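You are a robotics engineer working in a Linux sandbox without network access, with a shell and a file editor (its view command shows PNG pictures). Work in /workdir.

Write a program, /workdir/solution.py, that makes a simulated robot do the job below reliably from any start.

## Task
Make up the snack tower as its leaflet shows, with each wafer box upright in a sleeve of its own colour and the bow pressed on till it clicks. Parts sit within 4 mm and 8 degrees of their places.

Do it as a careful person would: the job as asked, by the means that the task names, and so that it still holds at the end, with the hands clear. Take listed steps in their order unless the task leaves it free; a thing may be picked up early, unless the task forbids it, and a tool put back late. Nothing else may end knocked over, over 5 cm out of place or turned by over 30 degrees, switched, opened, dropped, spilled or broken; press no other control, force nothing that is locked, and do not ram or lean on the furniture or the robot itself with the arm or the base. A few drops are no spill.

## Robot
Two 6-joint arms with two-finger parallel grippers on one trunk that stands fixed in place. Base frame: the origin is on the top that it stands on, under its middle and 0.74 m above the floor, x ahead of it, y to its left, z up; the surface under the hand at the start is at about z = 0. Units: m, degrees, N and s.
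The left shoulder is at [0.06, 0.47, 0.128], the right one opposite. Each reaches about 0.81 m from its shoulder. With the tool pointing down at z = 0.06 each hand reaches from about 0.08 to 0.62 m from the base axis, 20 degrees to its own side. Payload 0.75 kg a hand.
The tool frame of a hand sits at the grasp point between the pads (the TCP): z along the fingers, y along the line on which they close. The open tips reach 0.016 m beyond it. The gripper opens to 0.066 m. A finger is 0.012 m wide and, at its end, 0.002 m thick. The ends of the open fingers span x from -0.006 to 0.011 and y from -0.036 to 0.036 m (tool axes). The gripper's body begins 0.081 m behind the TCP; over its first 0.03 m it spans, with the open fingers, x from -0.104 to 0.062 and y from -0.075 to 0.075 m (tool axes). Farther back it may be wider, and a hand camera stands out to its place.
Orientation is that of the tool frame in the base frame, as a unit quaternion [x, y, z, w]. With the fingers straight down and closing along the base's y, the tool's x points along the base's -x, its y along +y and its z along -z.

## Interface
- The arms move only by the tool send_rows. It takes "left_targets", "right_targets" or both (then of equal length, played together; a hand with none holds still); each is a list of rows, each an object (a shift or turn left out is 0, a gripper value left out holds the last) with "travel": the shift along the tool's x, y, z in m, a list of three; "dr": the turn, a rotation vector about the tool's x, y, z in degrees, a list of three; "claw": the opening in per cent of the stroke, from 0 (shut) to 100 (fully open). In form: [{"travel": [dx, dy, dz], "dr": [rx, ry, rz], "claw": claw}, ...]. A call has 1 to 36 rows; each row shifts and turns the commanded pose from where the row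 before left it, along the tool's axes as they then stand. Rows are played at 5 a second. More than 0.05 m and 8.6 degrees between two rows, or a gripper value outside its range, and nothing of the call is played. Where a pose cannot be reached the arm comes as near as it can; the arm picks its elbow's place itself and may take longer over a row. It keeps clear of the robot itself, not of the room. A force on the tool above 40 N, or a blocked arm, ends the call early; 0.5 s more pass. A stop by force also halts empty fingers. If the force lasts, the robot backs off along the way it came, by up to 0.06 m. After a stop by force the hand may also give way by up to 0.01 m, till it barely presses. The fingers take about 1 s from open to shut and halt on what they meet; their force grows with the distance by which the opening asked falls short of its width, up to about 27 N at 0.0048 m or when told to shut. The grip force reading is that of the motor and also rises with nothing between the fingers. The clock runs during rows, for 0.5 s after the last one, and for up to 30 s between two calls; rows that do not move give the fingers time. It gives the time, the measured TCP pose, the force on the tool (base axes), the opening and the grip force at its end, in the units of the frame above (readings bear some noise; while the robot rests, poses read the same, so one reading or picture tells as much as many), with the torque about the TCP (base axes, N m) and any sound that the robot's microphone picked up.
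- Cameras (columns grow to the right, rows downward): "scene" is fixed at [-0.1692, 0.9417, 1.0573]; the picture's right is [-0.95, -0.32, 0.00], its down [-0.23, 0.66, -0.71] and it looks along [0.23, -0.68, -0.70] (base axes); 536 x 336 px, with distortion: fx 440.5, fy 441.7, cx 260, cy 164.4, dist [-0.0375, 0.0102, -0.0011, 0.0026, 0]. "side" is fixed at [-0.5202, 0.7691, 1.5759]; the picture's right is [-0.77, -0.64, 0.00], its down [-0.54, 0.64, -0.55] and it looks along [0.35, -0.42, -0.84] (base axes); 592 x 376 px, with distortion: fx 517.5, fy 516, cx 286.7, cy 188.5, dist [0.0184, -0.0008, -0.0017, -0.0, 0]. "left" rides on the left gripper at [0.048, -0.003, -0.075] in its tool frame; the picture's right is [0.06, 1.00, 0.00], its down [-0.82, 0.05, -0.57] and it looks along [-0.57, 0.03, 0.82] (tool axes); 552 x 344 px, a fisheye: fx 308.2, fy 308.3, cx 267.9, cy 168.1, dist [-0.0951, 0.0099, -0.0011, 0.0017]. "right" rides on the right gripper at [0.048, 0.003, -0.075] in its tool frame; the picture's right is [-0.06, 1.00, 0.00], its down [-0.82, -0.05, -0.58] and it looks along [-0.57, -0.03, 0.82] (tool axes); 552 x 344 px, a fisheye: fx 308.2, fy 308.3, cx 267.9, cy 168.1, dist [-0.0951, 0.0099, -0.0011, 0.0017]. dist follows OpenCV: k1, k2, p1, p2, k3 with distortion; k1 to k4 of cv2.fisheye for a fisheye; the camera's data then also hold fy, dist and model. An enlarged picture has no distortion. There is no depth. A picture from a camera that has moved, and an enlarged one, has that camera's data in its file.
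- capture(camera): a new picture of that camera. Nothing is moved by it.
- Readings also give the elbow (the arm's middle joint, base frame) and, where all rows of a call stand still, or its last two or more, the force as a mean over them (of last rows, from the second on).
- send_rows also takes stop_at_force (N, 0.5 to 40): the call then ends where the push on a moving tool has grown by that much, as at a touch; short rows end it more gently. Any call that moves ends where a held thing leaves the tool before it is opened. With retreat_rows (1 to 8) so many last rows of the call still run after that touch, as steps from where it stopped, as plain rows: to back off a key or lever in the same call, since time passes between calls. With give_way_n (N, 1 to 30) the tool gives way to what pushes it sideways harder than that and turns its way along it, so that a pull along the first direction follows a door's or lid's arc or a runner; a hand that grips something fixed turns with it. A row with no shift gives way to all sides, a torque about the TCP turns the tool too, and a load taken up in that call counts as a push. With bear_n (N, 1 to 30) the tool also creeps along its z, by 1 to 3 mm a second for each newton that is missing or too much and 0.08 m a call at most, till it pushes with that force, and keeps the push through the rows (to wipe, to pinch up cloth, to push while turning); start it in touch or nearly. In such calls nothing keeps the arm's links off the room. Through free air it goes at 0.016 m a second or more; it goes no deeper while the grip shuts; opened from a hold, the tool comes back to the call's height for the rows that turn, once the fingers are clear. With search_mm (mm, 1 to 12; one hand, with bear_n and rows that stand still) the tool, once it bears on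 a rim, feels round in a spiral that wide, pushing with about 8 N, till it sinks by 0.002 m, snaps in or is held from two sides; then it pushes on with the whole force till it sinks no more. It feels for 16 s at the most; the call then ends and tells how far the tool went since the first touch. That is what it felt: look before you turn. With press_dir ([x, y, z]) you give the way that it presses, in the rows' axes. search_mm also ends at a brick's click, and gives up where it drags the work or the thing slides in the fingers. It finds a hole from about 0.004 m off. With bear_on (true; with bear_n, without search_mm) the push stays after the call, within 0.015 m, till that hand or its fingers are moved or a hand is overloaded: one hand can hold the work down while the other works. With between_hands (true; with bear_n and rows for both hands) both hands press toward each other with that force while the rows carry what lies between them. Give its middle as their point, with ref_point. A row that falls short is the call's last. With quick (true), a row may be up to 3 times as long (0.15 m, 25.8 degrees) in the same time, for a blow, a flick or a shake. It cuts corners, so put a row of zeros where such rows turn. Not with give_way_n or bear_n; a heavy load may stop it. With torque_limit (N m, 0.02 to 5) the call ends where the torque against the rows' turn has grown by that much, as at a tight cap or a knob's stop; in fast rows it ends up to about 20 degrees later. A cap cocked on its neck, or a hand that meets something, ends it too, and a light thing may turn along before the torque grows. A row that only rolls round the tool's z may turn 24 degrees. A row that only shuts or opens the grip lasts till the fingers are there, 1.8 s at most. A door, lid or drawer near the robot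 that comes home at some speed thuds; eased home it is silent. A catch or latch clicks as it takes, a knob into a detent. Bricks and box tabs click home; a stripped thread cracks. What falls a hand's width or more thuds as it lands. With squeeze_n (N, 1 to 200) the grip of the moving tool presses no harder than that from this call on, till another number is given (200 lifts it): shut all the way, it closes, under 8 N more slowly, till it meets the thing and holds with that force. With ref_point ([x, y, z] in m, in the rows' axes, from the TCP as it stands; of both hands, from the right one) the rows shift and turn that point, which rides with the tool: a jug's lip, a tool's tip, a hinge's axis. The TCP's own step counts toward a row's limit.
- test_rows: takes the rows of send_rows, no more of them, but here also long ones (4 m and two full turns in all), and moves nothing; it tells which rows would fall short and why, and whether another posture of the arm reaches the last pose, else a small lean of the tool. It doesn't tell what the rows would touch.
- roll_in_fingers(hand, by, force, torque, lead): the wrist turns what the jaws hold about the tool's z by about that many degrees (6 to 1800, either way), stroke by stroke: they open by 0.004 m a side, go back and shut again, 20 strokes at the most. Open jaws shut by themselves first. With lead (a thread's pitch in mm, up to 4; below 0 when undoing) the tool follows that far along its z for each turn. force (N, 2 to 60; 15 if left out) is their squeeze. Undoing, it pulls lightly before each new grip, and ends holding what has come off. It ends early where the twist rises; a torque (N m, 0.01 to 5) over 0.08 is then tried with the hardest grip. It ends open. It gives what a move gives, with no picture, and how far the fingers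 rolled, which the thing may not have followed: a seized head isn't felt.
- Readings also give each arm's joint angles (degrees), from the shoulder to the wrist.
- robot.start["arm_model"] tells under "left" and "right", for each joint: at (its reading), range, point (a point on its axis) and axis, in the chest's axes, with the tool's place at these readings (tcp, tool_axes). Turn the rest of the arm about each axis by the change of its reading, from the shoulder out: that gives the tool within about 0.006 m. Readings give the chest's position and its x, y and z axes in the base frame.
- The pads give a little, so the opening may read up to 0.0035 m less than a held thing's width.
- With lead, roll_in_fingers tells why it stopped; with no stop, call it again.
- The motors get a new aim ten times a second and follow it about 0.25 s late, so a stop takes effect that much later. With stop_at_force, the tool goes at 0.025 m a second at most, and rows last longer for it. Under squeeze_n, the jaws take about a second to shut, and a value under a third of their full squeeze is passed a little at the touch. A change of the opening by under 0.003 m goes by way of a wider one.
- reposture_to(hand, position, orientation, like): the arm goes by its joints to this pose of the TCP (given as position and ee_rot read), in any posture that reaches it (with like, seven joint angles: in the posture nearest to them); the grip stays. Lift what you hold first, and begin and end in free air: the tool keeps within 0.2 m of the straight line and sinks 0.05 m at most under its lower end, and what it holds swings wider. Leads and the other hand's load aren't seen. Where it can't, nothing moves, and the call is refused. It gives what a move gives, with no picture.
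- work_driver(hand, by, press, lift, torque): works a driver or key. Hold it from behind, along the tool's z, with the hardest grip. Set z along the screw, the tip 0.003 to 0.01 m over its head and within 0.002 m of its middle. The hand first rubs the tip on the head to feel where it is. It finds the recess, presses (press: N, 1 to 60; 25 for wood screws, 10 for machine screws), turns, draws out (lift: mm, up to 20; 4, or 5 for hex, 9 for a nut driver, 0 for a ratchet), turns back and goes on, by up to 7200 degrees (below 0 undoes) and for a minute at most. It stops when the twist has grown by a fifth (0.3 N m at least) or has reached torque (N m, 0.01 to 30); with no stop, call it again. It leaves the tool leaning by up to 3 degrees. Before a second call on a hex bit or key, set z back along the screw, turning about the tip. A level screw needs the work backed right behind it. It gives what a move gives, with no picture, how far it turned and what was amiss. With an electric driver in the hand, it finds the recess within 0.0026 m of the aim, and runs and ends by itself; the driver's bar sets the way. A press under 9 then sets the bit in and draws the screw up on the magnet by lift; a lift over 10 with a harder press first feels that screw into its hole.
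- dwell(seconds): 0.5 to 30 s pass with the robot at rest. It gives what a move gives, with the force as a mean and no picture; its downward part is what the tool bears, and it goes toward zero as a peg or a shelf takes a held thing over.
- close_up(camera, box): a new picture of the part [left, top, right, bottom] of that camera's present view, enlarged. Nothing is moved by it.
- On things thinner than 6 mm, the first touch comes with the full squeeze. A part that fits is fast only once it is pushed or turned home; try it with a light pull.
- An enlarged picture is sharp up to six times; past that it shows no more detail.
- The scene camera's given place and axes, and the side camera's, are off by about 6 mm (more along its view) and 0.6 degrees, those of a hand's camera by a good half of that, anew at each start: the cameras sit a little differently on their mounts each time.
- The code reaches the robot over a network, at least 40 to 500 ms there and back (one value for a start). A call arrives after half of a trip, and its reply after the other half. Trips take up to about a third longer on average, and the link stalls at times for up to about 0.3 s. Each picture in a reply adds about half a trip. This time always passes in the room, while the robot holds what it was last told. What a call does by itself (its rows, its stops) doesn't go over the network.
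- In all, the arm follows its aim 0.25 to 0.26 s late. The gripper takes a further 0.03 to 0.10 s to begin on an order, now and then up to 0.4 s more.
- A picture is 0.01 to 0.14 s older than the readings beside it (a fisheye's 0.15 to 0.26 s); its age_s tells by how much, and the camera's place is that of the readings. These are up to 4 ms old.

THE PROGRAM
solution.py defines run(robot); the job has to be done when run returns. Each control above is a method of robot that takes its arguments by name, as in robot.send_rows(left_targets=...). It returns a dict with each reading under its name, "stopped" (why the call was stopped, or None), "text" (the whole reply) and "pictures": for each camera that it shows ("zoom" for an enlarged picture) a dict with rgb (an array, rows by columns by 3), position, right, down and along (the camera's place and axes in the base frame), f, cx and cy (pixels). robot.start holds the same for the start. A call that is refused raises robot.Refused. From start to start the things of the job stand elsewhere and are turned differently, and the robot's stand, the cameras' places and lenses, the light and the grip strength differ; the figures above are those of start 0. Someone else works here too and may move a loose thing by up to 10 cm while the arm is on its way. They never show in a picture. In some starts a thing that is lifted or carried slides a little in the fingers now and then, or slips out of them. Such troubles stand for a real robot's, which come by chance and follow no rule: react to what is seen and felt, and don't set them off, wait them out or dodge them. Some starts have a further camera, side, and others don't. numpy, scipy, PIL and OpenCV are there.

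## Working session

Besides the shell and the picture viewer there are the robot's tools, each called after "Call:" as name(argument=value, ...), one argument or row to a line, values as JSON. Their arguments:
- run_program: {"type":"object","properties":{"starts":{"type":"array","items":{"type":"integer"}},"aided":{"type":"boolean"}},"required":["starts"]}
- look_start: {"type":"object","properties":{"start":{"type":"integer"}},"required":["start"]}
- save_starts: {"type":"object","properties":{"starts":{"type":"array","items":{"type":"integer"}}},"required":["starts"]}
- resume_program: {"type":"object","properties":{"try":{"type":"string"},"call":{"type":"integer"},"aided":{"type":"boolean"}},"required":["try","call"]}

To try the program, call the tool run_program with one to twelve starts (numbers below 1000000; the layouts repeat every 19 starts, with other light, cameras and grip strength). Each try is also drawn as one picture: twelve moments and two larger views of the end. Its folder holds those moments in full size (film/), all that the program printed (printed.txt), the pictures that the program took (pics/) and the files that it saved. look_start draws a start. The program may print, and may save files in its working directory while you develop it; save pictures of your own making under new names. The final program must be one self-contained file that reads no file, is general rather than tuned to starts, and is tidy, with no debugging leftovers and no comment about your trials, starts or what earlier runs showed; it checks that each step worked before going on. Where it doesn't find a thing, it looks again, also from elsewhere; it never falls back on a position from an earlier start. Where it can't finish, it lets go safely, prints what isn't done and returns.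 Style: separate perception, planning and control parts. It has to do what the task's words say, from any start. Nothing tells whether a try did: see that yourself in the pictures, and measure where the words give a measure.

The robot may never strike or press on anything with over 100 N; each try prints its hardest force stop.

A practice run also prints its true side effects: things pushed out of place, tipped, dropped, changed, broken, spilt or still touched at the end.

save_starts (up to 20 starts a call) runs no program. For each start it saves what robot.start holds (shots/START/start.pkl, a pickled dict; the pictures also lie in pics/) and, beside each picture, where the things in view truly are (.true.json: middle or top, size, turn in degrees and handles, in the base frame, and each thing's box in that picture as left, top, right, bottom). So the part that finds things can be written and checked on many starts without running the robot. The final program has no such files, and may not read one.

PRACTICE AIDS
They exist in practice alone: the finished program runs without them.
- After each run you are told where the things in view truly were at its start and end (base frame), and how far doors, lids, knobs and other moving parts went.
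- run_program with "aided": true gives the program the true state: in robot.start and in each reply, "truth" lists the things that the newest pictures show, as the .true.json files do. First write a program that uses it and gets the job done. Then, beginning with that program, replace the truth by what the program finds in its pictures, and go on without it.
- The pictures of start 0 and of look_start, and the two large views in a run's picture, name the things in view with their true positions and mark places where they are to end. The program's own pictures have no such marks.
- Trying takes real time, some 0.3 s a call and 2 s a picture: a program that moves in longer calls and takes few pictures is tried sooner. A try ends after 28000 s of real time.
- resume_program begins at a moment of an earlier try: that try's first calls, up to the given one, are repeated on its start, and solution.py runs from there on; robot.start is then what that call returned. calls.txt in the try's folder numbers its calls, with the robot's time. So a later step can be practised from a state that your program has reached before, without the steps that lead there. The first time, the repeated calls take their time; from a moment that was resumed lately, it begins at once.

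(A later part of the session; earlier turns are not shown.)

```bash
cd /workdir; cat src/g_planning.py
```

```text
# ======================================================================
# Planning: clearances, routes, viewpoints and grasps
# ======================================================================

PAD = np.array([0.004, 0.0, 0.006])
SIGHT_LINE = rot_y(-18 * DEG)
LONGEST_REACH = 0.59
TOUCHING = -0.005
DRAWN_IN = np.radians([0, -42, 105, 0, 114, 0])
# How much longer the ways by a waypoint count for each one of them that is found blocked.
DETOUR = 0.03


class Room:
    """The solids that an arm has to keep clear of, besides the table."""

    def __init__(self, solids):
        self.solids = solids + ROBOT_STAND
        self.low, self.high = np.array([(s.corners.min(0), s.corners.max(0)) for s in self.solids]).transpose(1, 0, 2)

    def gap(self, points, margins, enough=0.03):
        """The least room that the points have beyond their margins; more than `enough` is not told apart."""
        reach = (margins + enough)[:, None]
        least = min(enough, (points[:, 2] - margins).min())
        inside = np.all((points + reach > self.low[:, None]) & (points - reach < self.high[:, None]), axis=2)
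        for index in np.flatnonzero(inside.any(1)):
            near = inside[index]
            least = min(least, (self.solids[index].distance(points[near]) - margins[near]).min())
        return least

    def clearance(self, side, q, opening, load=None):
        """The room round an arm at the joints q; load holds points of a held thing in the tool's axes."""
        elbow, wrist, R = arm_points(side, q)
        tool = pose(wrist + R[:, 2] * HAND, R)
        fingers, hand = apply(tool, finger_points(opening)), apply(tool, HAND_POINTS)
        groups = [(fingers, 0.001), (hand, 0.008), (np.linspace(wrist, (elbow + wrist) / 2, 5), 0.04)]
        if load is not None:
            groups.append((apply(tool, load), 0.001))
        gap = self.gap(*joined([(points, np.full(len(points), margin)) for points, margin in groups]))
        return min(gap, foot_gap(side, fingers), foot_gap(side, hand) + 0.004)

    def admits(self, side, tool, opening):
        q = joints_for(side, tool)
        return q[2] > LOWEST[2] - 6 * DEG and self.clearance(side, q, opening) > TOUCHING

    def in_sight(self, eye, points):
        """Which of the points nothing hides from the eye."""
        return cast(self.solids, eye, unit(points - eye))[0] > np.linalg.norm(points - eye, axis=1) - 0.002


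def resting_place(side):
    return pose([0.25, 0.45 * SIDES[side], 0.3], pointing_down())


def strain(q):
    """A cost for joint angles near their limits; infinite beyond them."""
    if not within_limits(q):
        return np.inf
    return float(np.sum(np.maximum(0, 1 - np.minimum(q - LOWEST, HIGHEST - q) / (25 * DEG)) ** 2))


def raised(side, T, height):
    """The pose lifted to at least this height, and drawn toward the shoulder as far as that needs."""
    T = shifted(T, UP * max(0, height - T[2, 3]))
    wrist = T[:3, 3] - T[:3, 2] * HAND - shoulder(side)
    reach = np.sqrt(max(0.01, LONGEST_REACH ** 2 - wrist[2] ** 2))
    return shifted(T, np.r_[wrist[:2] * min(0, reach / norm(wrist[:2]) - 1), 0])


def straight(side, A, B, length=0.02):
    """Joint angles along the straight line from one pose to another."""
    step = step_between(A, B)
    count = int(np.ceil(max(norm(step[:3]) / length, norm(step[3:]) / (4 * DEG), 1)))
    return [joints_for(side, nudged(A, step * share)) for share in np.arange(1, count + 1) / count]


def joint_steps(side, a, b, length=0.04, turn=7 * DEG):
    """Even steps from joints a to joints b, each short enough for one row."""
    probes = [tool_pose(side, q) for q in np.linspace(a, b, 7)]
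    steps = [step_between(A, B) for A, B in zip(probes, probes[1:])]
    count = max(np.abs(b - a).max() / (1.5 * turn), *(6 * max(norm(s[:3]) / length, norm(s[3:]) / turn) for s in steps))
    return list(np.linspace(a, b, int(count) + 2)[1:])


def waypoints(side, ends):
    """Joint angles that a path may go by: above and near its ends, and drawn in toward the shoulder."""
    tools, rest = [tool_pose(side, end) for end in ends], joints_for(side, resting_place(side))
    stops = [joints_for(side, raised(side, T, T[2, 3] + rise)) for T in tools for rise in np.arange(0.03, 0.26, 0.04)]
    for end in ends:
        stops += [end + RANDOM.normal([0, -0.25, 0, 0, 0, 0], 0.2) * size for size in np.linspace(0.3, 1.3, 30)]
        stops += [end + (rest - end) * RANDOM.uniform(0, 1, 6) for _ in range(15)]
        stops += [end + (DRAWN_IN - end) * share * [0, 1, 1, wrist, 1, 0] for share, wrist in grid([0.4, 0.7, 1], [0, 1])]
    return [stop for stop in stops + [rest] if within_limits(stop)]


def route(side, q, goal, room, opening, load=None):
    """A short path to a tool pose that keeps its distance and crosses the table high up; None if there is none."""
    ends = np.array([q, joints_for(side, goal)])
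    places = [tool_pose(side, end)[:2, 3] for end in ends]
    needs = [min(0.008, room.clearance(side, end, opening, load) - 0.002) for end in ends]
    if needs[1] < TOUCHING - 0.002:
        return None

    def safe(joints):
        at = tool_pose(side, joints)[:2, 3]
        need = min(0.02, *(least + 0.2 * norm(at - place) for least, place in zip(needs, places)))
        return room.clearance(side, joints, opening, load) > need

    nodes = np.array([*ends, *filter(safe, waypoints(side, ends))])
    poses = np.array([tool_pose(side, node) for node in nodes])
    lowest = np.array([apply(T, finger_points(opening) if load is None else load)[:, 2].min() for T in poses])
    low = np.clip((0.13 - np.minimum.outer(lowest, lowest)) / 0.04, 0, 1)
    cost = (cdist(poses[:, :3, 3], poses[:, :3, 3]) + 0.1 * cdist(nodes, nodes) + 0.02
            + 5 * low * cdist(poses[:, :2, 3], poses[:, :2, 3]))
    checked = {}
    for _ in range(400):
        after, chain = dijkstra(cost, indices=1, return_predecessors=True)[1], [0]
        while chain[-1] > -1 and chain[-1] != 1:
            chain.append(after[chain[-1]])
        if chain[-1] < 0:
            break
        legs = list(zip(chain, chain[1:]))
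        for a, b in legs:
            if (a, b) not in checked:
                checked[a, b] = all(map(safe, RANDOM.permutation(joint_steps(side, nodes[a], nodes[b], 0.015))))
            if not checked[a, b]:
                cost[a, b] = cost[b, a] = np.inf
                cost[[a, b]] += DETOUR
                break
        else:
            return [step for a, b in legs for step in joint_steps(side, nodes[a], nodes[b])]
    return None


def sighting_pose(mount, target, distance, elevation, azimuth, roll):
    """The tool pose at which the camera sees the target just above the fingertips, looking along azimuth."""
    R = pointing_down(azimuth, elevation - 90 * DEG) @ rot_z(roll)
    return pose(target - R[:, 2] * distance - R @ SIGHT_LINE.T @ mount[:3, 3], R @ SIGHT_LINE.T)


def viewpoints(camera, q, groups, room, distances, elevations, avoid):
    """Tool poses that aim the camera at the first group of points and show all groups, the best first.

    They look from another side than the eyes in `avoid`.
    """
    side, target, points, options = camera.side, groups[0].mean(0), np.concatenate(groups), []
    cuts = np.cumsum([len(group) for group in groups])[:-1]
    for distance, elevation, azimuth in grid(distances, np.radians(elevations), np.arange(0, 360, 22.5) * DEG):
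        toward = rot_z(azimuth) @ rot_y(elevation)[:, 0]
        poses = [sighting_pose(camera.mount, target, distance, elevation, azimuth, roll * DEG) for roll in range(0, 360, 45)]
        poses = [(T, joints) for T in poses for joints in [joints_for(side, T)] if within_limits(joints)]
        in_sight = room.in_sight(target - toward * distance, points) if poses else None
        nearness = max([unit(target - eye) @ toward for eye in avoid], default=0)
        for T, joints in poses:
            shown = np.prod([part.mean() + 0.01 for part in np.split(in_sight & camera.view_from(T).shows(points), cuts)])
            effort = strain(joints) + 0.4 * np.abs(joints - q).max() + 0.5 * abs(joints[3])
            options.append((effort - 3 * np.log(shown) + 6 * max(0, nearness - 0.5) + 10 * distance, T, joints))
    options.sort(key=lambda option: option[0])
    return (T for _, T, joints in options if room.clearance(side, joints, STROKE) > 0.022)


def gauging_poses(camera, seating, height, shape, slip, host, solids):
    """Tool poses high over a seat, the best first: they show the host, and the held part against other colours."""
    def merit(T):
        edges = held_edges(shape, solids)(camera.view_from(T), T @ slip)[0]
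        shown = camera.view_from(T).shows(apply(host.pose, host.shape.points)).mean()
        return len(edges) + 30 * shown - 60 * norm((T - seating)[:2, 3])

    shifts = grid([-0.04, 0, 0.04], [-0.04, 0, 0.04], [0])
    return sorted((raised(camera.side, shifted(seating, shift), height) for shift in shifts), key=merit, reverse=True)


def outlook(camera, q, points, need, room):
    """A tool pose from which the camera shows the points that need it most, and how well it shows each."""
    side, options = camera.side, []
    chance = need * (np.linalg.norm(points - shoulder(side), axis=1) < 0.65)
    for target in RANDOM.choice(points, 250, p=chance / chance.sum()):
        angles = RANDOM.uniform([50 * DEG, -np.pi, -np.pi], [85 * DEG, np.pi, np.pi])
        T = sighting_pose(camera.mount, target, RANDOM.uniform(0.27, 0.38), *angles)
        joints = joints_for(side, T)
        if within_limits(joints):
            distance = np.linalg.norm(points - apply(T, camera.mount[:3, 3]), axis=1)
            shown = camera.view_from(T).shows(points) * np.minimum(1, 0.36 / distance) ** 3
            options.append((need @ shown / (3 + strain(joints) + 0.3 * np.abs(joints - q).max()), T, joints, shown))
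    for _, T, joints, shown in sorted(options, key=lambda option: -option[0]):
        if room.clearance(side, joints, STROKE) > 0.02:
            return T, shown
    return None, np.zeros(len(points))


@dataclass(eq=False)
class Grip:
    """A way to hold a part: the tool's pose in the part's axes, and the width between the pads (0 for a push)."""

    tool: np.ndarray
    width: float
    cost: float
    play: float = 0.016

    @property
    def opening(self):
        return min(STROKE, self.width + self.play)

    @property
    def release(self):
        return self.width + 0.008


def grips(width, spin, heights, leans, cost=0.0, shyness=(0,)):
    """Grips across the part's axis; a shy one stays that far short, so that the fingertips clear the table."""
    found = []
    for height, lean, shy in grid(heights, np.radians(leans), shyness):
        R = pointing_down(spin * DEG, lean)
        awkward = min(lean ** 2, 0.7 + 10 * abs(height))
        found.append(Grip(pose(UP * height - R @ (PAD + UP * shy), R), width, cost + awkward + 100 * shy))
    return found


def cramped(choice, offsets):
    """The same grips with barely open fingers and off the part's middle, for parts that stand in a tight place."""
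    return [Grip(grip.tool @ pose([offset, 0, 0]), grip.width, grip.cost + 2, 0.009) for grip in choice for offset in offsets]


def pushes(shape):
    """Places for the fingertips behind either end of a lying part, with the back of a finger toward it."""
    return [Grip(pose(UP * height - R @ [0.0045, 0, 0.013], R), 0.0, 0.0)
            for height, spin, flip in grid([shape.bottom - 0.026, shape.top + 0.026], range(0, 180, 10), [90, -90])
            for R in [rot_z(spin * DEG) @ rot_x(flip * DEG)]]


@dataclass
class Grips:
    """The grips with which a part is fitted to the tower, stood up from lying, laid elsewhere, and pushed."""

    fitting: list
    standing: list = ()
    laying: list = ()
    pushing: list = ()


STEEP, SQUARE, SHY = (-65, -55, -45, 45, 55, 65), (-120, -90, -65, 65, 90, 120), (0, 0.003, 0.006)
ALONG = np.array([-1, -0.5, 0, 0.5, 1])
BOX_GRIPS = Grips(grips(0.016, 90, [0.0345], [-4, 4, 11]) + grips(0.044, 0, [0.0345], [-14, -7, 0, 8, 16], 0.3),
                  grips(0.016, 90, [0.03, 0.015], STEEP) + grips(0.044, 0, [0.03, 0.015], STEEP, 0, SHY)
                  + cramped(grips(0.016, 90, [0.041], [-25, -10, 10, 25]), (-0.015, 0.015))
                  + cramped(grips(0.044, 0, [0.041], [-25, -10, 10, 25]), (-0.003, 0.003)),
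                  grips(0.016, 90, 0.032 * ALONG, SQUARE) + grips(0.044, 0, 0.032 * ALONG, SQUARE, 0, SHY),
                  pushes(GREEN_BOX))
GRIPS = {
    GREEN_BOX: BOX_GRIPS,
    ORANGE_BOX: BOX_GRIPS,
    TUBE: Grips(grips(0.022, 0, [0.027], [-9, 0], 0, (0, 0.004)) + grips(0.022, 0, [0.027], [-17, 7], 0.25, (0, 0.004)),
                grips(0.022, 0, [0.022, 0.01], STEEP, 0, SHY) + cramped(grips(0.022, 0, [0.031], [-30, -15, 15, 30]), [0]),
                grips(0.022, 0, 0.024 * ALONG, SQUARE, 0, SHY), pushes(TUBE)),
    TIER: Grips(grips(0.0278, 0, [0.048], [-27, -18, -9, 0, 9, 18, 27])),
    BOW: Grips(grips(0.04, 0, [0.03], [-24, -16, -8, 0, 8, 16, 24]),
               grips(0.04, 0, [0.03], STEEP), grips(0.04, 0, [0.03], SQUARE)),
}


@dataclass
class Move:
    """One arm takes a thing, which it regards as standing at `start`, and puts it at `goal`."""

    side: str
    thing: Thing
    grip: Grip
    start: np.ndarray
    goal: np.ndarray
    cost: float


def turns(shape, T):
    """The poses in which the shape looks the same as at T, with its upper end kept."""
    if not shape.period and abs(T[2, 2]) < 0.9:
        T = T @ pose(R=rot_z(heading(T[2, :2])))
    return [T @ pose(R=rot_z(angle)) for angle in np.arange(0, 2 * np.pi - 1e-6, shape.period or 15 * DEG)]


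def best_hold(side, grip, poses, room, opening, rises, least):
    """Of these poses of a part, the one at which the arm has it easiest in this grip; with the cost.

    The arm must also reach the pose raised by each of `rises`, and have `least` room at the first.
    """
    options = []
    for T in poses:
        tool = T @ grip.tool
        if abs(tool[2, 1]) < 0.4 and tool[2, 2] < -0.3:
            joints = [joints_for(side, shifted(tool, UP * rise)) for rise in rises]
            cost = max(map(strain, joints)) + 1.5 * (1 + tool[2, 2]) + 8 * tool[2, 1] ** 2 + 0.2 * abs(joints[0][3])
            options.append((cost, T, joints[0]))
    best = np.inf, None
    for cost, T, joints in sorted(options, key=lambda option: option[0]):
        if cost >= best[0]:
            break
        gap = room.clearance(side, joints, opening)
        if gap > least and cost + 2 * np.exp(-gap / 0.005) < best[0]:
            best = cost + 2 * np.exp(-gap / 0.005), T
    return best


def pick_options(thing, choice, room, least):
    """All moves that get hold of the thing with one of the chosen grips; their goals are still open."""
    holds = [(side, grip, *best_hold(side, grip, turns(thing.shape, thing.pose), room, grip.opening, (0, 0.04), least))
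             for side in SIDES for grip in choice]
    return sorted((Move(side, thing, grip, T, None, cost + grip.cost) for side, grip, cost, T in holds if T is not None),
                  key=lambda move: move.cost)


def completed(picks, goals, room, rises, least):
    """The cheapest way to end one of the picks at one of the goal poses, or None."""
    best, known = None, {}
    for pick in picks:
        if best and pick.cost >= best.cost:
            break
        key = pick.side, pick.grip
        if key not in known:
            poses = [T for goal in goals for T in turns(pick.thing.shape, goal)]
            known[key] = best_hold(pick.side, pick.grip, poses, room, pick.grip.release, rises, least)
        cost, T = known[key]
        if T is not None and (best is None or pick.cost + cost < best.cost):
            best = replace(pick, goal=T, cost=pick.cost + cost)
    return best


def passable(move, others):
    """Whether the arm finds a way to carry the thing past the others and the other arm at rest."""
    idle = next(side for side in SIDES if side != move.side)
    room = Room(solids_of(others) + arm_solids(idle, joints_for(idle, resting_place(idle)), STROKE))
    start, goal = (shifted(T @ move.grip.tool, UP * 0.03) for T in (move.start, move.goal))
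    load = apply(inverse(move.grip.tool), np.concatenate([move.thing.shape.corners, move.thing.shape.points]))
    return route(move.side, joints_for(move.side, start), goal, room, move.grip.width, load) is not None


def plan_fitting(loose, seats, rises, things, least):
    """The best move that takes one of the loose things straight to one of the seats, or None."""
    room = Room(solids_of(things))
    picks = [move for thing in loose for move in pick_options(thing, GRIPS[thing.shape].fitting, room, least)]
    return completed(sorted(picks, key=lambda move: move.cost), seats, room, rises, least)


def good_spots(thing, room, ground, radius, sides, reach):
    """Some roomy spots near the thing that lie within `reach` of one of the shoulders; the best first."""
    spots = ground[ground[:, 3] > radius, :3]
    free = distance_from(room.solids, spots + UP * 0.06)
    far = np.min([np.linalg.norm(spots - shoulder(side), axis=1) for side in sides], axis=0)
    cost = np.linalg.norm(spots - thing.middle, axis=1) + 5 * np.maximum(0, far - reach) + 6 * np.maximum(0, 0.1 - free)
    chosen = []
    for index in np.argsort(cost):
        apart = all(norm(spots[index] - other) > 0.05 for other in chosen)
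        if len(chosen) < 8 and apart and free[index] > max(0.05, radius + 0.01):
            chosen.append(spots[index])
    return chosen


def plan_standing(thing, seats, rises, things, ground, least):
    """A move that stands the thing on a spot from which it can then be fitted, or failing that on any spot."""
    others = [other for other in things if other is not thing]
    room, shape, fallback = Room(solids_of(others)), thing.shape, None
    picks = pick_options(thing, [*GRIPS[shape].fitting, *GRIPS[shape].standing], Room(solids_of(things)), least)
    onward = [side for side in SIDES
              if completed([Move(side, thing, grip, None, None, 0) for grip in GRIPS[shape].fitting], seats, room, rises, least)]
    if not picks or not onward:
        return None
    for spot in (good_spots(thing, room, ground, 0.03, onward, 0.5)
                 + good_spots(thing, room, ground, 0.03, [picks[0].side], 0.42)):
        goals = [shape.resting(rot_z(yaw), spot[:2], spot[2]) for yaw in np.arange(0, shape.period or 0.1, 22.5 * DEG)]
        move = completed(picks, goals, room, (0, 0.03), 0.008)
        if move and passable(move, others):
            stood = Thing(shape, move.goal)
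            if plan_fitting([stood], seats, rises, others + [stood], least):
                return move
            fallback = fallback or move
    return fallback if thing.lying else None


def plan_laying(thing, things, ground, least):
    """A move that lays a lying thing where there is room to stand it up, its upper end away from the shoulder."""
    others = [other for other in things if other is not thing]
    room, shape = Room(solids_of(others)), thing.shape
    picks = pick_options(thing, GRIPS[shape].laying, Room(solids_of(things)), least)
    for spot in good_spots(thing, room, ground, 0.052, [picks[0].side], 0.42) if picks else []:
        away = heading(spot - shoulder(picks[0].side))
        goals = [shape.resting(rot_z(away - heading(R[:, 2]) + turn) @ R, spot[:2], spot[2])
                 for R in shape.rests[1:] for turn in np.radians([-90, -60, -30, 0, 30, 60, 90])]
        move = completed(picks, goals, room, (0.001, 0.03), 0)
        if move:
            laid = Thing(shape, move.goal)
            onward = pick_options(laid, GRIPS[shape].standing, Room(solids_of(others + [laid])), least)
            if onward and onward[0].cost < 3.5 and passable(move, others):
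                return move
    return None


def plan_pushing(thing, things, ground, least):
    """A push that slides a lying thing along its length to where the fingers can get round it, or None."""
    others = [other for other in things if other is not thing]
    room, shape, choice = Room(solids_of(others)), thing.shape, GRIPS[thing.shape]
    for push in pick_options(thing, choice.pushing, Room(solids_of(things)), least)[:12]:
        along = -np.sign(push.grip.tool[2, 3]) * unit(push.start[:3, 2] * [1, 1, 0])
        for length in (0.04, 0.06, 0.08, 0.1):
            pushed = Thing(shape, shifted(push.start, along * length))
            points = apply(pushed.pose, np.concatenate([shape.corners, shape.points])) + UP * 0.004
            if (room.gap(points, np.zeros(len(points))) < 0 or cdist([pushed.middle], ground[:, :3]).min() > 0.075
                    or best_hold(push.side, push.grip, [pushed.pose], room, push.grip.opening, (0, 0.03), least)[1] is None):
                break
            if len(pick_options(pushed, choice.standing + choice.laying, Room(solids_of(others + [pushed])), 0)) > 7:
                return replace(push, goal=pushed.pose)
    return None


def places_to_set_down(side, thing, grip, origin, things, ground):
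    """Poses on the ground for a thing that is in the fingers: where it stood, and then nearby."""
    room, shape = Room(solids_of(things)), thing.shape
    choices = [turns(shape, origin)]
    for R in shape.rests:
        radius = np.linalg.norm((shape.corners @ R.T)[:, :2], axis=1).max() + 0.003
        choices += [[T for yaw in np.arange(0, 360, 22.5) * DEG
                     for T in turns(shape, shape.resting(rot_z(yaw) @ R, spot[:2], spot[2]))]
                    for spot in good_spots(thing, room, ground, radius, [side], 0.42)]
    places = (best_hold(side, grip, poses, room, grip.release, (0.001, 0.03), -0.002)[1] for poses in choices)
    return (place for place in places if place is not None)
```

```bash
cd /workdir; cat src/a_geometry.py src/b_kit.py src/c_robot.py
```

```text
import copy
import itertools
from contextlib import suppress
from dataclasses import dataclass, replace
from functools import cached_property

import cv2
import numpy as np
from scipy import ndimage
from scipy.optimize import least_squares
from scipy.sparse.csgraph import dijkstra
from scipy.spatial.distance import cdist
from scipy.spatial.transform import Rotation

# ======================================================================
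# Geometry helpers
# ======================================================================

DEG = np.pi / 180
UP = np.array([0.0, 0.0, 1.0])
RANDOM = np.random.default_rng(0)


def rot_x(a):
    c, s = np.cos(a), np.sin(a)
    return np.array([[1, 0, 0], [0, c, -s], [0, s, c]])


def rot_y(a):
    c, s = np.cos(a), np.sin(a)
    return np.array([[c, 0, s], [0, 1, 0], [-s, 0, c]])


def rot_z(a):
    c, s = np.cos(a), np.sin(a)
    return np.array([[c, -s, 0], [s, c, 0], [0, 0, 1]])


def rot_exp(vector):
    return cv2.Rodrigues(np.array(vector, float))[0]


def rot_log(R):
    return Rotation.from_matrix(R).as_rotvec()


def pose(p=(0, 0, 0), R=None):
    T = np.eye(4)
    T[:3, 3] = p
    if R is not None:
        T[:3, :3] = R
    return T


def inverse(T):
    return pose(-T[:3, :3].T @ T[:3, 3], T[:3, :3].T)


def apply(T, points):
    return np.asarray(points) @ T[:3, :3].T + T[:3, 3]


def nudged(T, step):
    """T shifted by step[:3] and turned about its own origin by step[3:], in the outer axes."""
    return pose(T[:3, 3] + step[:3], rot_exp(step[3:]) @ T[:3, :3])


def shifted(T, shift):
    return pose(T[:3, 3] + shift, T[:3, :3])


def levelled(T):
    return pose(T[:3, 3], rot_z(heading(T[:, 0])))


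def step_between(A, B):
    return np.r_[B[:3, 3] - A[:3, 3], rot_log(B[:3, :3] @ A[:3, :3].T)]


def unit(v):
    v = np.asarray(v, float)
    return v / (np.linalg.norm(v, axis=-1, keepdims=True) + 1e-12)


def norm(v):
    return float(np.linalg.norm(v))


def heading(v):
    return float(np.arctan2(v[1], v[0]))


def wrapped(angle, period=2 * np.pi):
    return (angle + period / 2) % period - period / 2


def grid(*axes):
    return np.stack(np.meshgrid(*axes, indexing="ij"), -1).reshape(-1, len(axes))


def spread_over(half, spacing):
    """Middles of equal cells that cover -half to half."""
    count = max(2, round(2 * half / spacing))
    return half * ((2 * np.arange(count) + 1) / count - 1)


def joined(pieces):
    return [np.concatenate(column) for column in zip(*pieces)]


def densified(polygon, count):
    return np.concatenate([np.linspace(a, b, count, endpoint=False) for a, b in zip(polygon, np.roll(polygon, -1, 0))])


def segment(a, b):
    """Sample points along a straight line, with its direction at each."""
    a, b = np.array(a, float), np.array(b, float)
    count = int(np.clip(norm(b - a) / 0.004, 1, 16))
    return a + np.outer((np.arange(count) + 0.5) / count, b - a), np.tile(unit(b - a), (count, 1))


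def circle(radius, height):
    """Sample points along a level circle, with its direction at each."""
    a = np.linspace(0, 2 * np.pi, int(np.clip(radius / 0.0007, 12, 72)), endpoint=False)
    return np.c_[radius * np.cos(a), radius * np.sin(a), 0 * a + height], np.c_[-np.sin(a), np.cos(a), 0 * a]


# ======================================================================
# Models: the parts of the kit
# ======================================================================

GREEN, ORANGE, PURPLE, RED, PINK, GOLD, WOOD, BLACK, GREY, ANY = range(10)


@dataclass
class Solid:
    """A block or a cylinder of one colour; with a wall it is an open sleeve or ring."""

    colour: int
    frame: np.ndarray
    half: np.ndarray
    round: bool = False
    wall: float = 0.0

    def moved(self, T):
        return replace(self, frame=T @ self.frame)

    @property
    def corners(self):
        """Points round the lower and then round the upper face."""
        a = np.linspace(0, 2 * np.pi, max(16, int(self.half[0] / 0.0015)), endpoint=False)
        ring = np.c_[np.cos(a), np.sin(a)] if self.round else [(1, 1), (-1, 1), (-1, -1), (1, -1)]
        return apply(self.frame, [(x, y, z) for z in (-1, 1) for x, y in ring] * self.half)

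    def hit(self, eye, rays):
        """How far each ray runs before it meets the solid (inf where it misses)."""
        origin, rays = apply(inverse(self.frame), eye), rays @ self.frame[:3, :3] + 1e-12
        middle, spread = -origin[2] / rays[:, 2], self.half[2] / np.abs(rays[:, 2])
        enter, leave = self._crossing(origin, rays, self.half)
        enter, leave = np.maximum(enter, middle - spread), np.minimum(leave, middle + spread)
        if self.wall:
            hole_enter, hole_leave = self._crossing(origin, rays, self.half - self.wall)
            enter = np.where((hole_enter < enter) & (enter < hole_leave), hole_leave, enter)
        return np.where((0 < enter) & (enter < leave), enter, np.inf)

    def _crossing(self, origin, rays, half):
        if self.round:
            a, b = (rays[:, :2] ** 2).sum(1), rays[:, :2] @ origin[:2]
            square = b * b - a * (origin[:2] @ origin[:2] - half[0] ** 2)
            root = np.sign(square) * np.sqrt(np.abs(square))
            return (-b - root) / a, (-b + root) / a
        middle, spread = -origin[:2] / rays[:, :2], half[:2] / np.abs(rays[:, :2])
        return (middle - spread).max(1), (middle + spread).min(1)

    def distance(self, points):
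        """Signed distance of points from the solid, its hole taken as filled."""
        local = np.abs(apply(inverse(self.frame), points))
        if self.round:
            local = np.stack([np.hypot(local[..., 0], local[..., 1]), 0 * local[..., 1], local[..., 2]], -1)
        excess = local - self.half * [1, 1e3 if self.round else 1, 1]
        return np.linalg.norm(np.maximum(excess, 0), axis=-1) + np.minimum(excess.max(-1), 0)

    def edges(self, eye):
        """Points along the edges and the outline as seen from the eye, with the edges' directions."""
        x, y, z = self.half
        levels = [(0, z), (0, -z)] + ([(self.wall, z)] if self.wall else [])
        if self.round:
            origin = apply(inverse(self.frame), eye)
            turn = np.arccos(min(0.9, x / (np.hypot(*origin[:2]) + 1e-9)))
            uprights = [(x * np.cos(a), x * np.sin(a)) for a in heading(origin) + np.array([-turn, turn])]
            pieces = [circle(x - inset, level) for inset, level in levels]
        else:
            signs = np.array([(1, 1), (-1, 1), (-1, -1), (1, -1), (1, 1)])
            uprights = signs[:4] * (x, y)
            pieces = [segment([*a * (x - inset, y - inset), level], [*b * (x - inset, y - inset), level])
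                      for inset, level in levels for a, b in zip(signs, signs[1:])]
        pieces += [segment([*at, -z], [*at, z]) for at in uprights]
        points, directions = joined(pieces)
        return apply(self.frame, points), directions @ self.frame[:3, :3].T

    def patches(self):
        """Points spread over the outer faces, each with its outward normal scaled by its area."""
        spacing = min(0.025, np.sqrt(np.prod(np.sort(self.half)[1:])) / 2.6)
        ticks = [spread_over(h, spacing) for h in self.half]
        pieces = []
        for axis, sign in itertools.product([2] if self.round else range(3), (-1, 1)):
            face = grid(*[[sign * self.half[i]] if i == axis else ticks[i] for i in range(3)])
            area = 4 * self.half.prod() / self.half[axis] / len(face)
            if self.round:
                face = face[np.hypot(face[:, 0], face[:, 1]) < self.half[0]]
            if axis < 2 or not self.wall:
                pieces.append((face, np.tile(sign * area * np.eye(3)[axis], (len(face), 1))))
        if self.round:
            angle, height = grid(np.arange(12) * 30 * DEG, ticks[2]).T
            outward = np.c_[np.cos(angle), np.sin(angle), 0 * angle]
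            area = 4 * np.pi * self.half[0] * self.half[2] / len(angle)
            pieces.append((outward * self.half[0] + np.outer(height, UP), outward * area))
        points, normals = joined(pieces)
        return apply(self.frame, points), normals @ self.frame[:3, :3].T


def block(colour, size, bottom, top, at=(0, 0), yaw=0.0, wall=0.0):
    half = np.array([*size, top - bottom]) / 2
    return Solid(colour, pose([*at, (bottom + top) / 2], rot_z(yaw)), half, False, wall)


def cylinder(colour, diameter, bottom, top, at=(0, 0), wall=0.0):
    return replace(block(colour, (diameter, diameter), bottom, top, at, wall=wall), round=True)


def cast(solids, eye, rays):
    """Distance and colour of what each ray meets first."""
    distances = np.array([solid.hit(eye, rays) for solid in solids])
    colours = np.array([solid.colour for solid in solids])[distances.argmin(0)]
    nearest = distances.min(0)
    return nearest, np.where(np.isfinite(nearest), colours, ANY)


class Shape:
    """A rigid body made of solids.

    marks are the solids whose colour gives it away, rests the orientations in which it can lie on the table,
    and period the turn about its own z after which it looks the same (0 for a round thing).
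    """

    def __init__(self, name, solids, marks=None, rests=(), period=2 * np.pi):
        self.name, self.solids, self.period = name, solids, period
        self.rests, self.colour = [np.eye(3), *rests], solids[0].colour
        self.corners = np.concatenate([solid.corners for solid in solids])
        self.bottom, self.top = self.corners[:, 2].min(), self.corners[:, 2].max()
        patches = [(*s.patches(), s.colour) for s in marks or solids]
        self.points, self.normals, self.colours = joined([(p, n, np.full(len(p), c)) for p, n, c in patches])

    def at(self, T):
        return [solid.moved(T) for solid in self.solids]

    def moved(self, T):
        """The same body, described in other axes."""
        other = copy.copy(self)
        other.solids, other.corners = self.at(T), apply(T, self.corners)
        other.points, other.normals = apply(T, self.points), self.normals @ T[:3, :3].T
        return other

    def resting(self, R, xy, ground):
        """The pose with the orientation R whose lowest point touches the ground."""
        return pose([*xy, ground - (self.corners @ R[2]).min()], R)


def around(radius, angle):
    return radius * np.cos(angle), radius * np.sin(angle)


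BOARD_TOP = 0.009
DISC, SLEEVE_TOP, POST_TOP = 0.008, 0.0337, 0.1103
SLEEVES = [block((ORANGE, GREEN)[k % 2], (0.0235, 0.0518), DISC, SLEEVE_TOP, around(0.0644, a), a, 0.0027)
           for k, a in enumerate((30 + 60 * np.arange(6)) * DEG)]
POST = cylinder(PINK, 0.054, DISC, POST_TOP)
BASE = Shape("tower base", [cylinder(GOLD, 0.196, 0, DISC), POST, *SLEEVES], [POST, *SLEEVES])
PEG = Shape("peg", [block(WOOD, (0.0196, 0.0196), POST_TOP, 0.121), block(WOOD, (0.013, 0.013), 0.121, 0.127)])

TRAY, RING_TOP, KNOB_TOP, PIN_TOP = 0.005, 0.026, 0.063, 0.073
RINGS = [cylinder(PINK, 0.0299, TRAY, RING_TOP, around(0.047, a), 0.0023) for a in (45 + 90 * np.arange(4)) * DEG]
KNOB = block(PINK, (0.0278, 0.0278), TRAY, KNOB_TOP)
TIER = Shape("upper tier", [KNOB, *RINGS, cylinder(GOLD, 0.156, 0, TRAY), cylinder(WOOD, 0.007, KNOB_TOP, PIN_TOP)],
             [KNOB, *RINGS], period=90 * DEG)

GREEN_BOX, ORANGE_BOX = (Shape(f"{name} box", [block(colour, (0.016, 0.044), -0.0475, 0.0475)], None,
                               [rot_y(90 * DEG), rot_x(90 * DEG)], np.pi)
                         for name, colour in (("green", GREEN), ("orange", ORANGE)))
TUBE = Shape("tube", [cylinder(PURPLE, 0.022, -0.038, 0.038)], None, [rot_y(90 * DEG)], 0)
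STEM, LOOPS = cylinder(RED, 0.0215, 0, 0.025), cylinder(RED, 0.042, 0.021, 0.04)
BOW = Shape("bow", [cylinder(RED, 0.038, 0.025, 0.037), cylinder(RED, 0.029, 0.037, 0.046), STEM], None, [rot_y(70 * DEG)], 0)

PLANK = block(WOOD, (0.3, 0.64), 0, BOARD_TOP)
HOLDERS = ([block(WOOD, (0.029, 0.057), BOARD_TOP, 0.021, at, wall=0.005) for at in grid([-0.089, 0, 0.089], [0.19, 0.275])]
           + [cylinder(WOOD, 0.035, BOARD_TOP, 0.021, (-0.109 + 0.032 * (k % 2), -0.152 - 0.047 * k), 0.005)
              for k in range(4)])
WALL_BEHIND = block(ANY, (0.1, 2.0), 0, 1.0, (0.442, 0))
BOARD = Shape("board", [PLANK, *HOLDERS, WALL_BEHIND], [PLANK])

CARD = pose(R=rot_y(-62 * DEG))
DRAWINGS = [solid.moved(CARD) for solid in (cylinder(GOLD, 0.104, 0, 0.0005, (0.068, -0.124)),
                                            block(ORANGE, (0.04, 0.03), 0, 0.0005, (0.046, 0.044)),
                                            block(GREEN, (0.04, 0.02), 0, 0.0005, (0.045, 0.011)))]
LEAFLET = Shape("leaflet", [block(ANY, (0.3, 0.42), -0.17, 0, (0.15, 0)).moved(CARD), DRAWINGS[0]], DRAWINGS)


# ======================================================================
# Models: the robot
# ======================================================================

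SIDES = {"left": 1, "right": -1}
UPPER_ARM, FOREARM, HAND = np.hypot(0.3, 0.06), 0.3, 0.2
ELBOW_BEND = np.arctan2(0.06, 0.3)
LOWEST = np.radians([-165, -98, 30, -165, 14, -165])
HIGHEST = np.radians([165, 66, 170, 165, 120, 165])
STROKE = 0.066

# Outline of one finger as its hand's camera sees it, from the inner base round the tip (y from the pad).
FINGER_OUTLINE = np.array([[-22.65, 6.15, -45], [-0.6, 0.1, 16], [9.7, 0.15, 16], [17.35, 19.95, -25],
                           [25, 30, -42], [22, 34, -62], [-20, 34, -66], [-24, 6, -62]]) / 1000


def shoulder(side):
    return np.array([0.06, 0.47 * SIDES[side], 0.128])


def arm_points(side, q):
    """Elbow, wrist and tool orientation at the joint angles q."""
    turned = rot_z(q[0])
    forearm = turned @ rot_y(q[1] + q[2])
    elbow = shoulder(side) + turned @ rot_y(q[1] + ELBOW_BEND)[:, 2] * UPPER_ARM
    return elbow, elbow + forearm[:, 2] * FOREARM, forearm @ rot_z(q[3]) @ rot_y(q[4]) @ rot_z(q[5])


def tool_pose(side, q):
    _, wrist, R = arm_points(side, q)
    return pose(wrist + R[:, 2] * HAND, R)


def jacobian(side, q, tip=(0, 0, 0)):
    """How a point of the tool moves with each joint."""
    at = apply(tool_pose(side, q), tip)
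    return np.array([apply(tool_pose(side, q + d), tip) - at for d in 1e-5 * np.eye(6)]).T / 1e-5


def joints_for(side, T):
    """Joint angles for a tool pose, elbow up; a pose out of reach gives the stretched arm."""
    wrist = T[:3, 3] - T[:3, 2] * HAND - shoulder(side)
    bend = np.arccos(np.clip((wrist @ wrist - UPPER_ARM ** 2 - FOREARM ** 2) / (2 * UPPER_ARM * FOREARM), -1, 1))
    lean = (np.arctan2(np.hypot(*wrist[:2]), wrist[2])
            - np.arctan2(FOREARM * np.sin(bend), UPPER_ARM + FOREARM * np.cos(bend)))
    M = (rot_z(heading(wrist)) @ rot_y(lean + bend)).T @ T[:3, :3]
    return np.array([heading(wrist), lean - ELBOW_BEND, bend + ELBOW_BEND, np.arctan2(M[1, 2], M[0, 2]),
                     np.arccos(np.clip(M[2, 2], -1, 1)), np.arctan2(M[2, 1], -M[2, 0])])


def within_limits(q):
    return bool(np.all((LOWEST < q) & (q < HIGHEST)))


def pointing_down(yaw=0.0, tilt=0.0):
    """Fingers down and the camera looking along yaw; a negative tilt swings the fingertips that way."""
    return rot_z(yaw) @ np.diag([-1.0, 1.0, -1.0]) @ rot_y(tilt)


def finger_outlines(opening):
    return [(FINGER_OUTLINE + [0, opening / 2, 0]) * [1, sign, 1] for sign in (1, -1)]


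def finger_points(opening):
    """Points on the outside of both fingers."""
    z = np.array([16, 10, 3, -5, -14, -24, -35, -45, -60])
    far, near = np.maximum(-0.6 - 0.361 * (16 - z), -24), 9.7 + 0.186 * (16 - z)
    thickness = np.interp(-z, [-16, 3, 25, 45], [2, 12, 20, 30])
    one = np.concatenate([np.c_[far + u * (near - far), v * thickness, z] for u, v in grid([0, 0.5, 1], [0, 1])]) / 1000
    return np.concatenate([(one + [0, opening / 2, 0]) * [1, sign, 1] for sign in (1, -1)])


def spanning(x, y, z):
    """A black block from its extents in millimetres."""
    low, high = np.array([x, y, z]).T / 1000
    return Solid(BLACK, pose((low + high) / 2), (high - low) / 2)


def lattice(solid, spacing):
    """Points all over the surface of a block."""
    points = grid(*[np.linspace(-1, 1, int(2 * half / spacing) + 2) for half in solid.half])
    return apply(solid.frame, points[np.abs(points).max(1) == 1] * solid.half)


HAND_BLOCKS = [spanning((-20, 18), (-75, 75), (-88, -64)), spanning((-39, 62), (-23, 23), (-92, -69)),
               spanning((-113, -39), (-23, 23), (-134, -92)), spanning((-39, 25), (-35, 35), (-230, -90))]
HAND_POINTS = np.concatenate([lattice(solid, 0.028) for solid in HAND_BLOCKS])
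ROBOT_STAND = [cylinder(BLACK, 0.108, 0, 0.07), cylinder(BLACK, 0.05, 0, 0.8)] + [
    cylinder(BLACK, diameter, 0, height, shoulder(side)[:2])
    for side in SIDES for diameter, height in ((0.2, 0.015), (0.12, 0.16))]
# The space round an arm's foot that the robot will not let its hand enter: the radius every 15 degrees, and the height.
FOOT_RADII, FOOT_HEIGHT = np.array([111, 116, 122, 119, 114, 105, 114, 120, 123]) / 1000, 0.09


def foot_gap(side, points):
    """The room between some points and that space; since nothing solid is there, an overlap counts for less."""
    x, y, z = (points - shoulder(side) * [1, 1, 0]).T
    radii = np.interp(np.abs(np.arctan2(y, x)) / (15 * DEG), np.arange(len(FOOT_RADII)), FOOT_RADII)
    gap = np.maximum(np.hypot(x, y) - radii, z - FOOT_HEIGHT).min()
    return max(gap, 0.4 * gap)


def arm_solids(side, q, opening):
    """The hand, the fingers and the forearm as obstacles."""
    fingers = [spanning((-12, 16), sorted([sign * 500 * opening, sign * (500 * opening + 16)]), (-64, 16)) for sign in (1, -1)]
    elbow, wrist, _ = arm_points(side, q)
    forearm = cylinder(BLACK, 0.08, 0, FOREARM).moved(pose(elbow, rot_z(q[0]) @ rot_y(q[1] + q[2])))
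    return [solid.moved(tool_pose(side, q)) for solid in HAND_BLOCKS + fingers] + [forearm]
```

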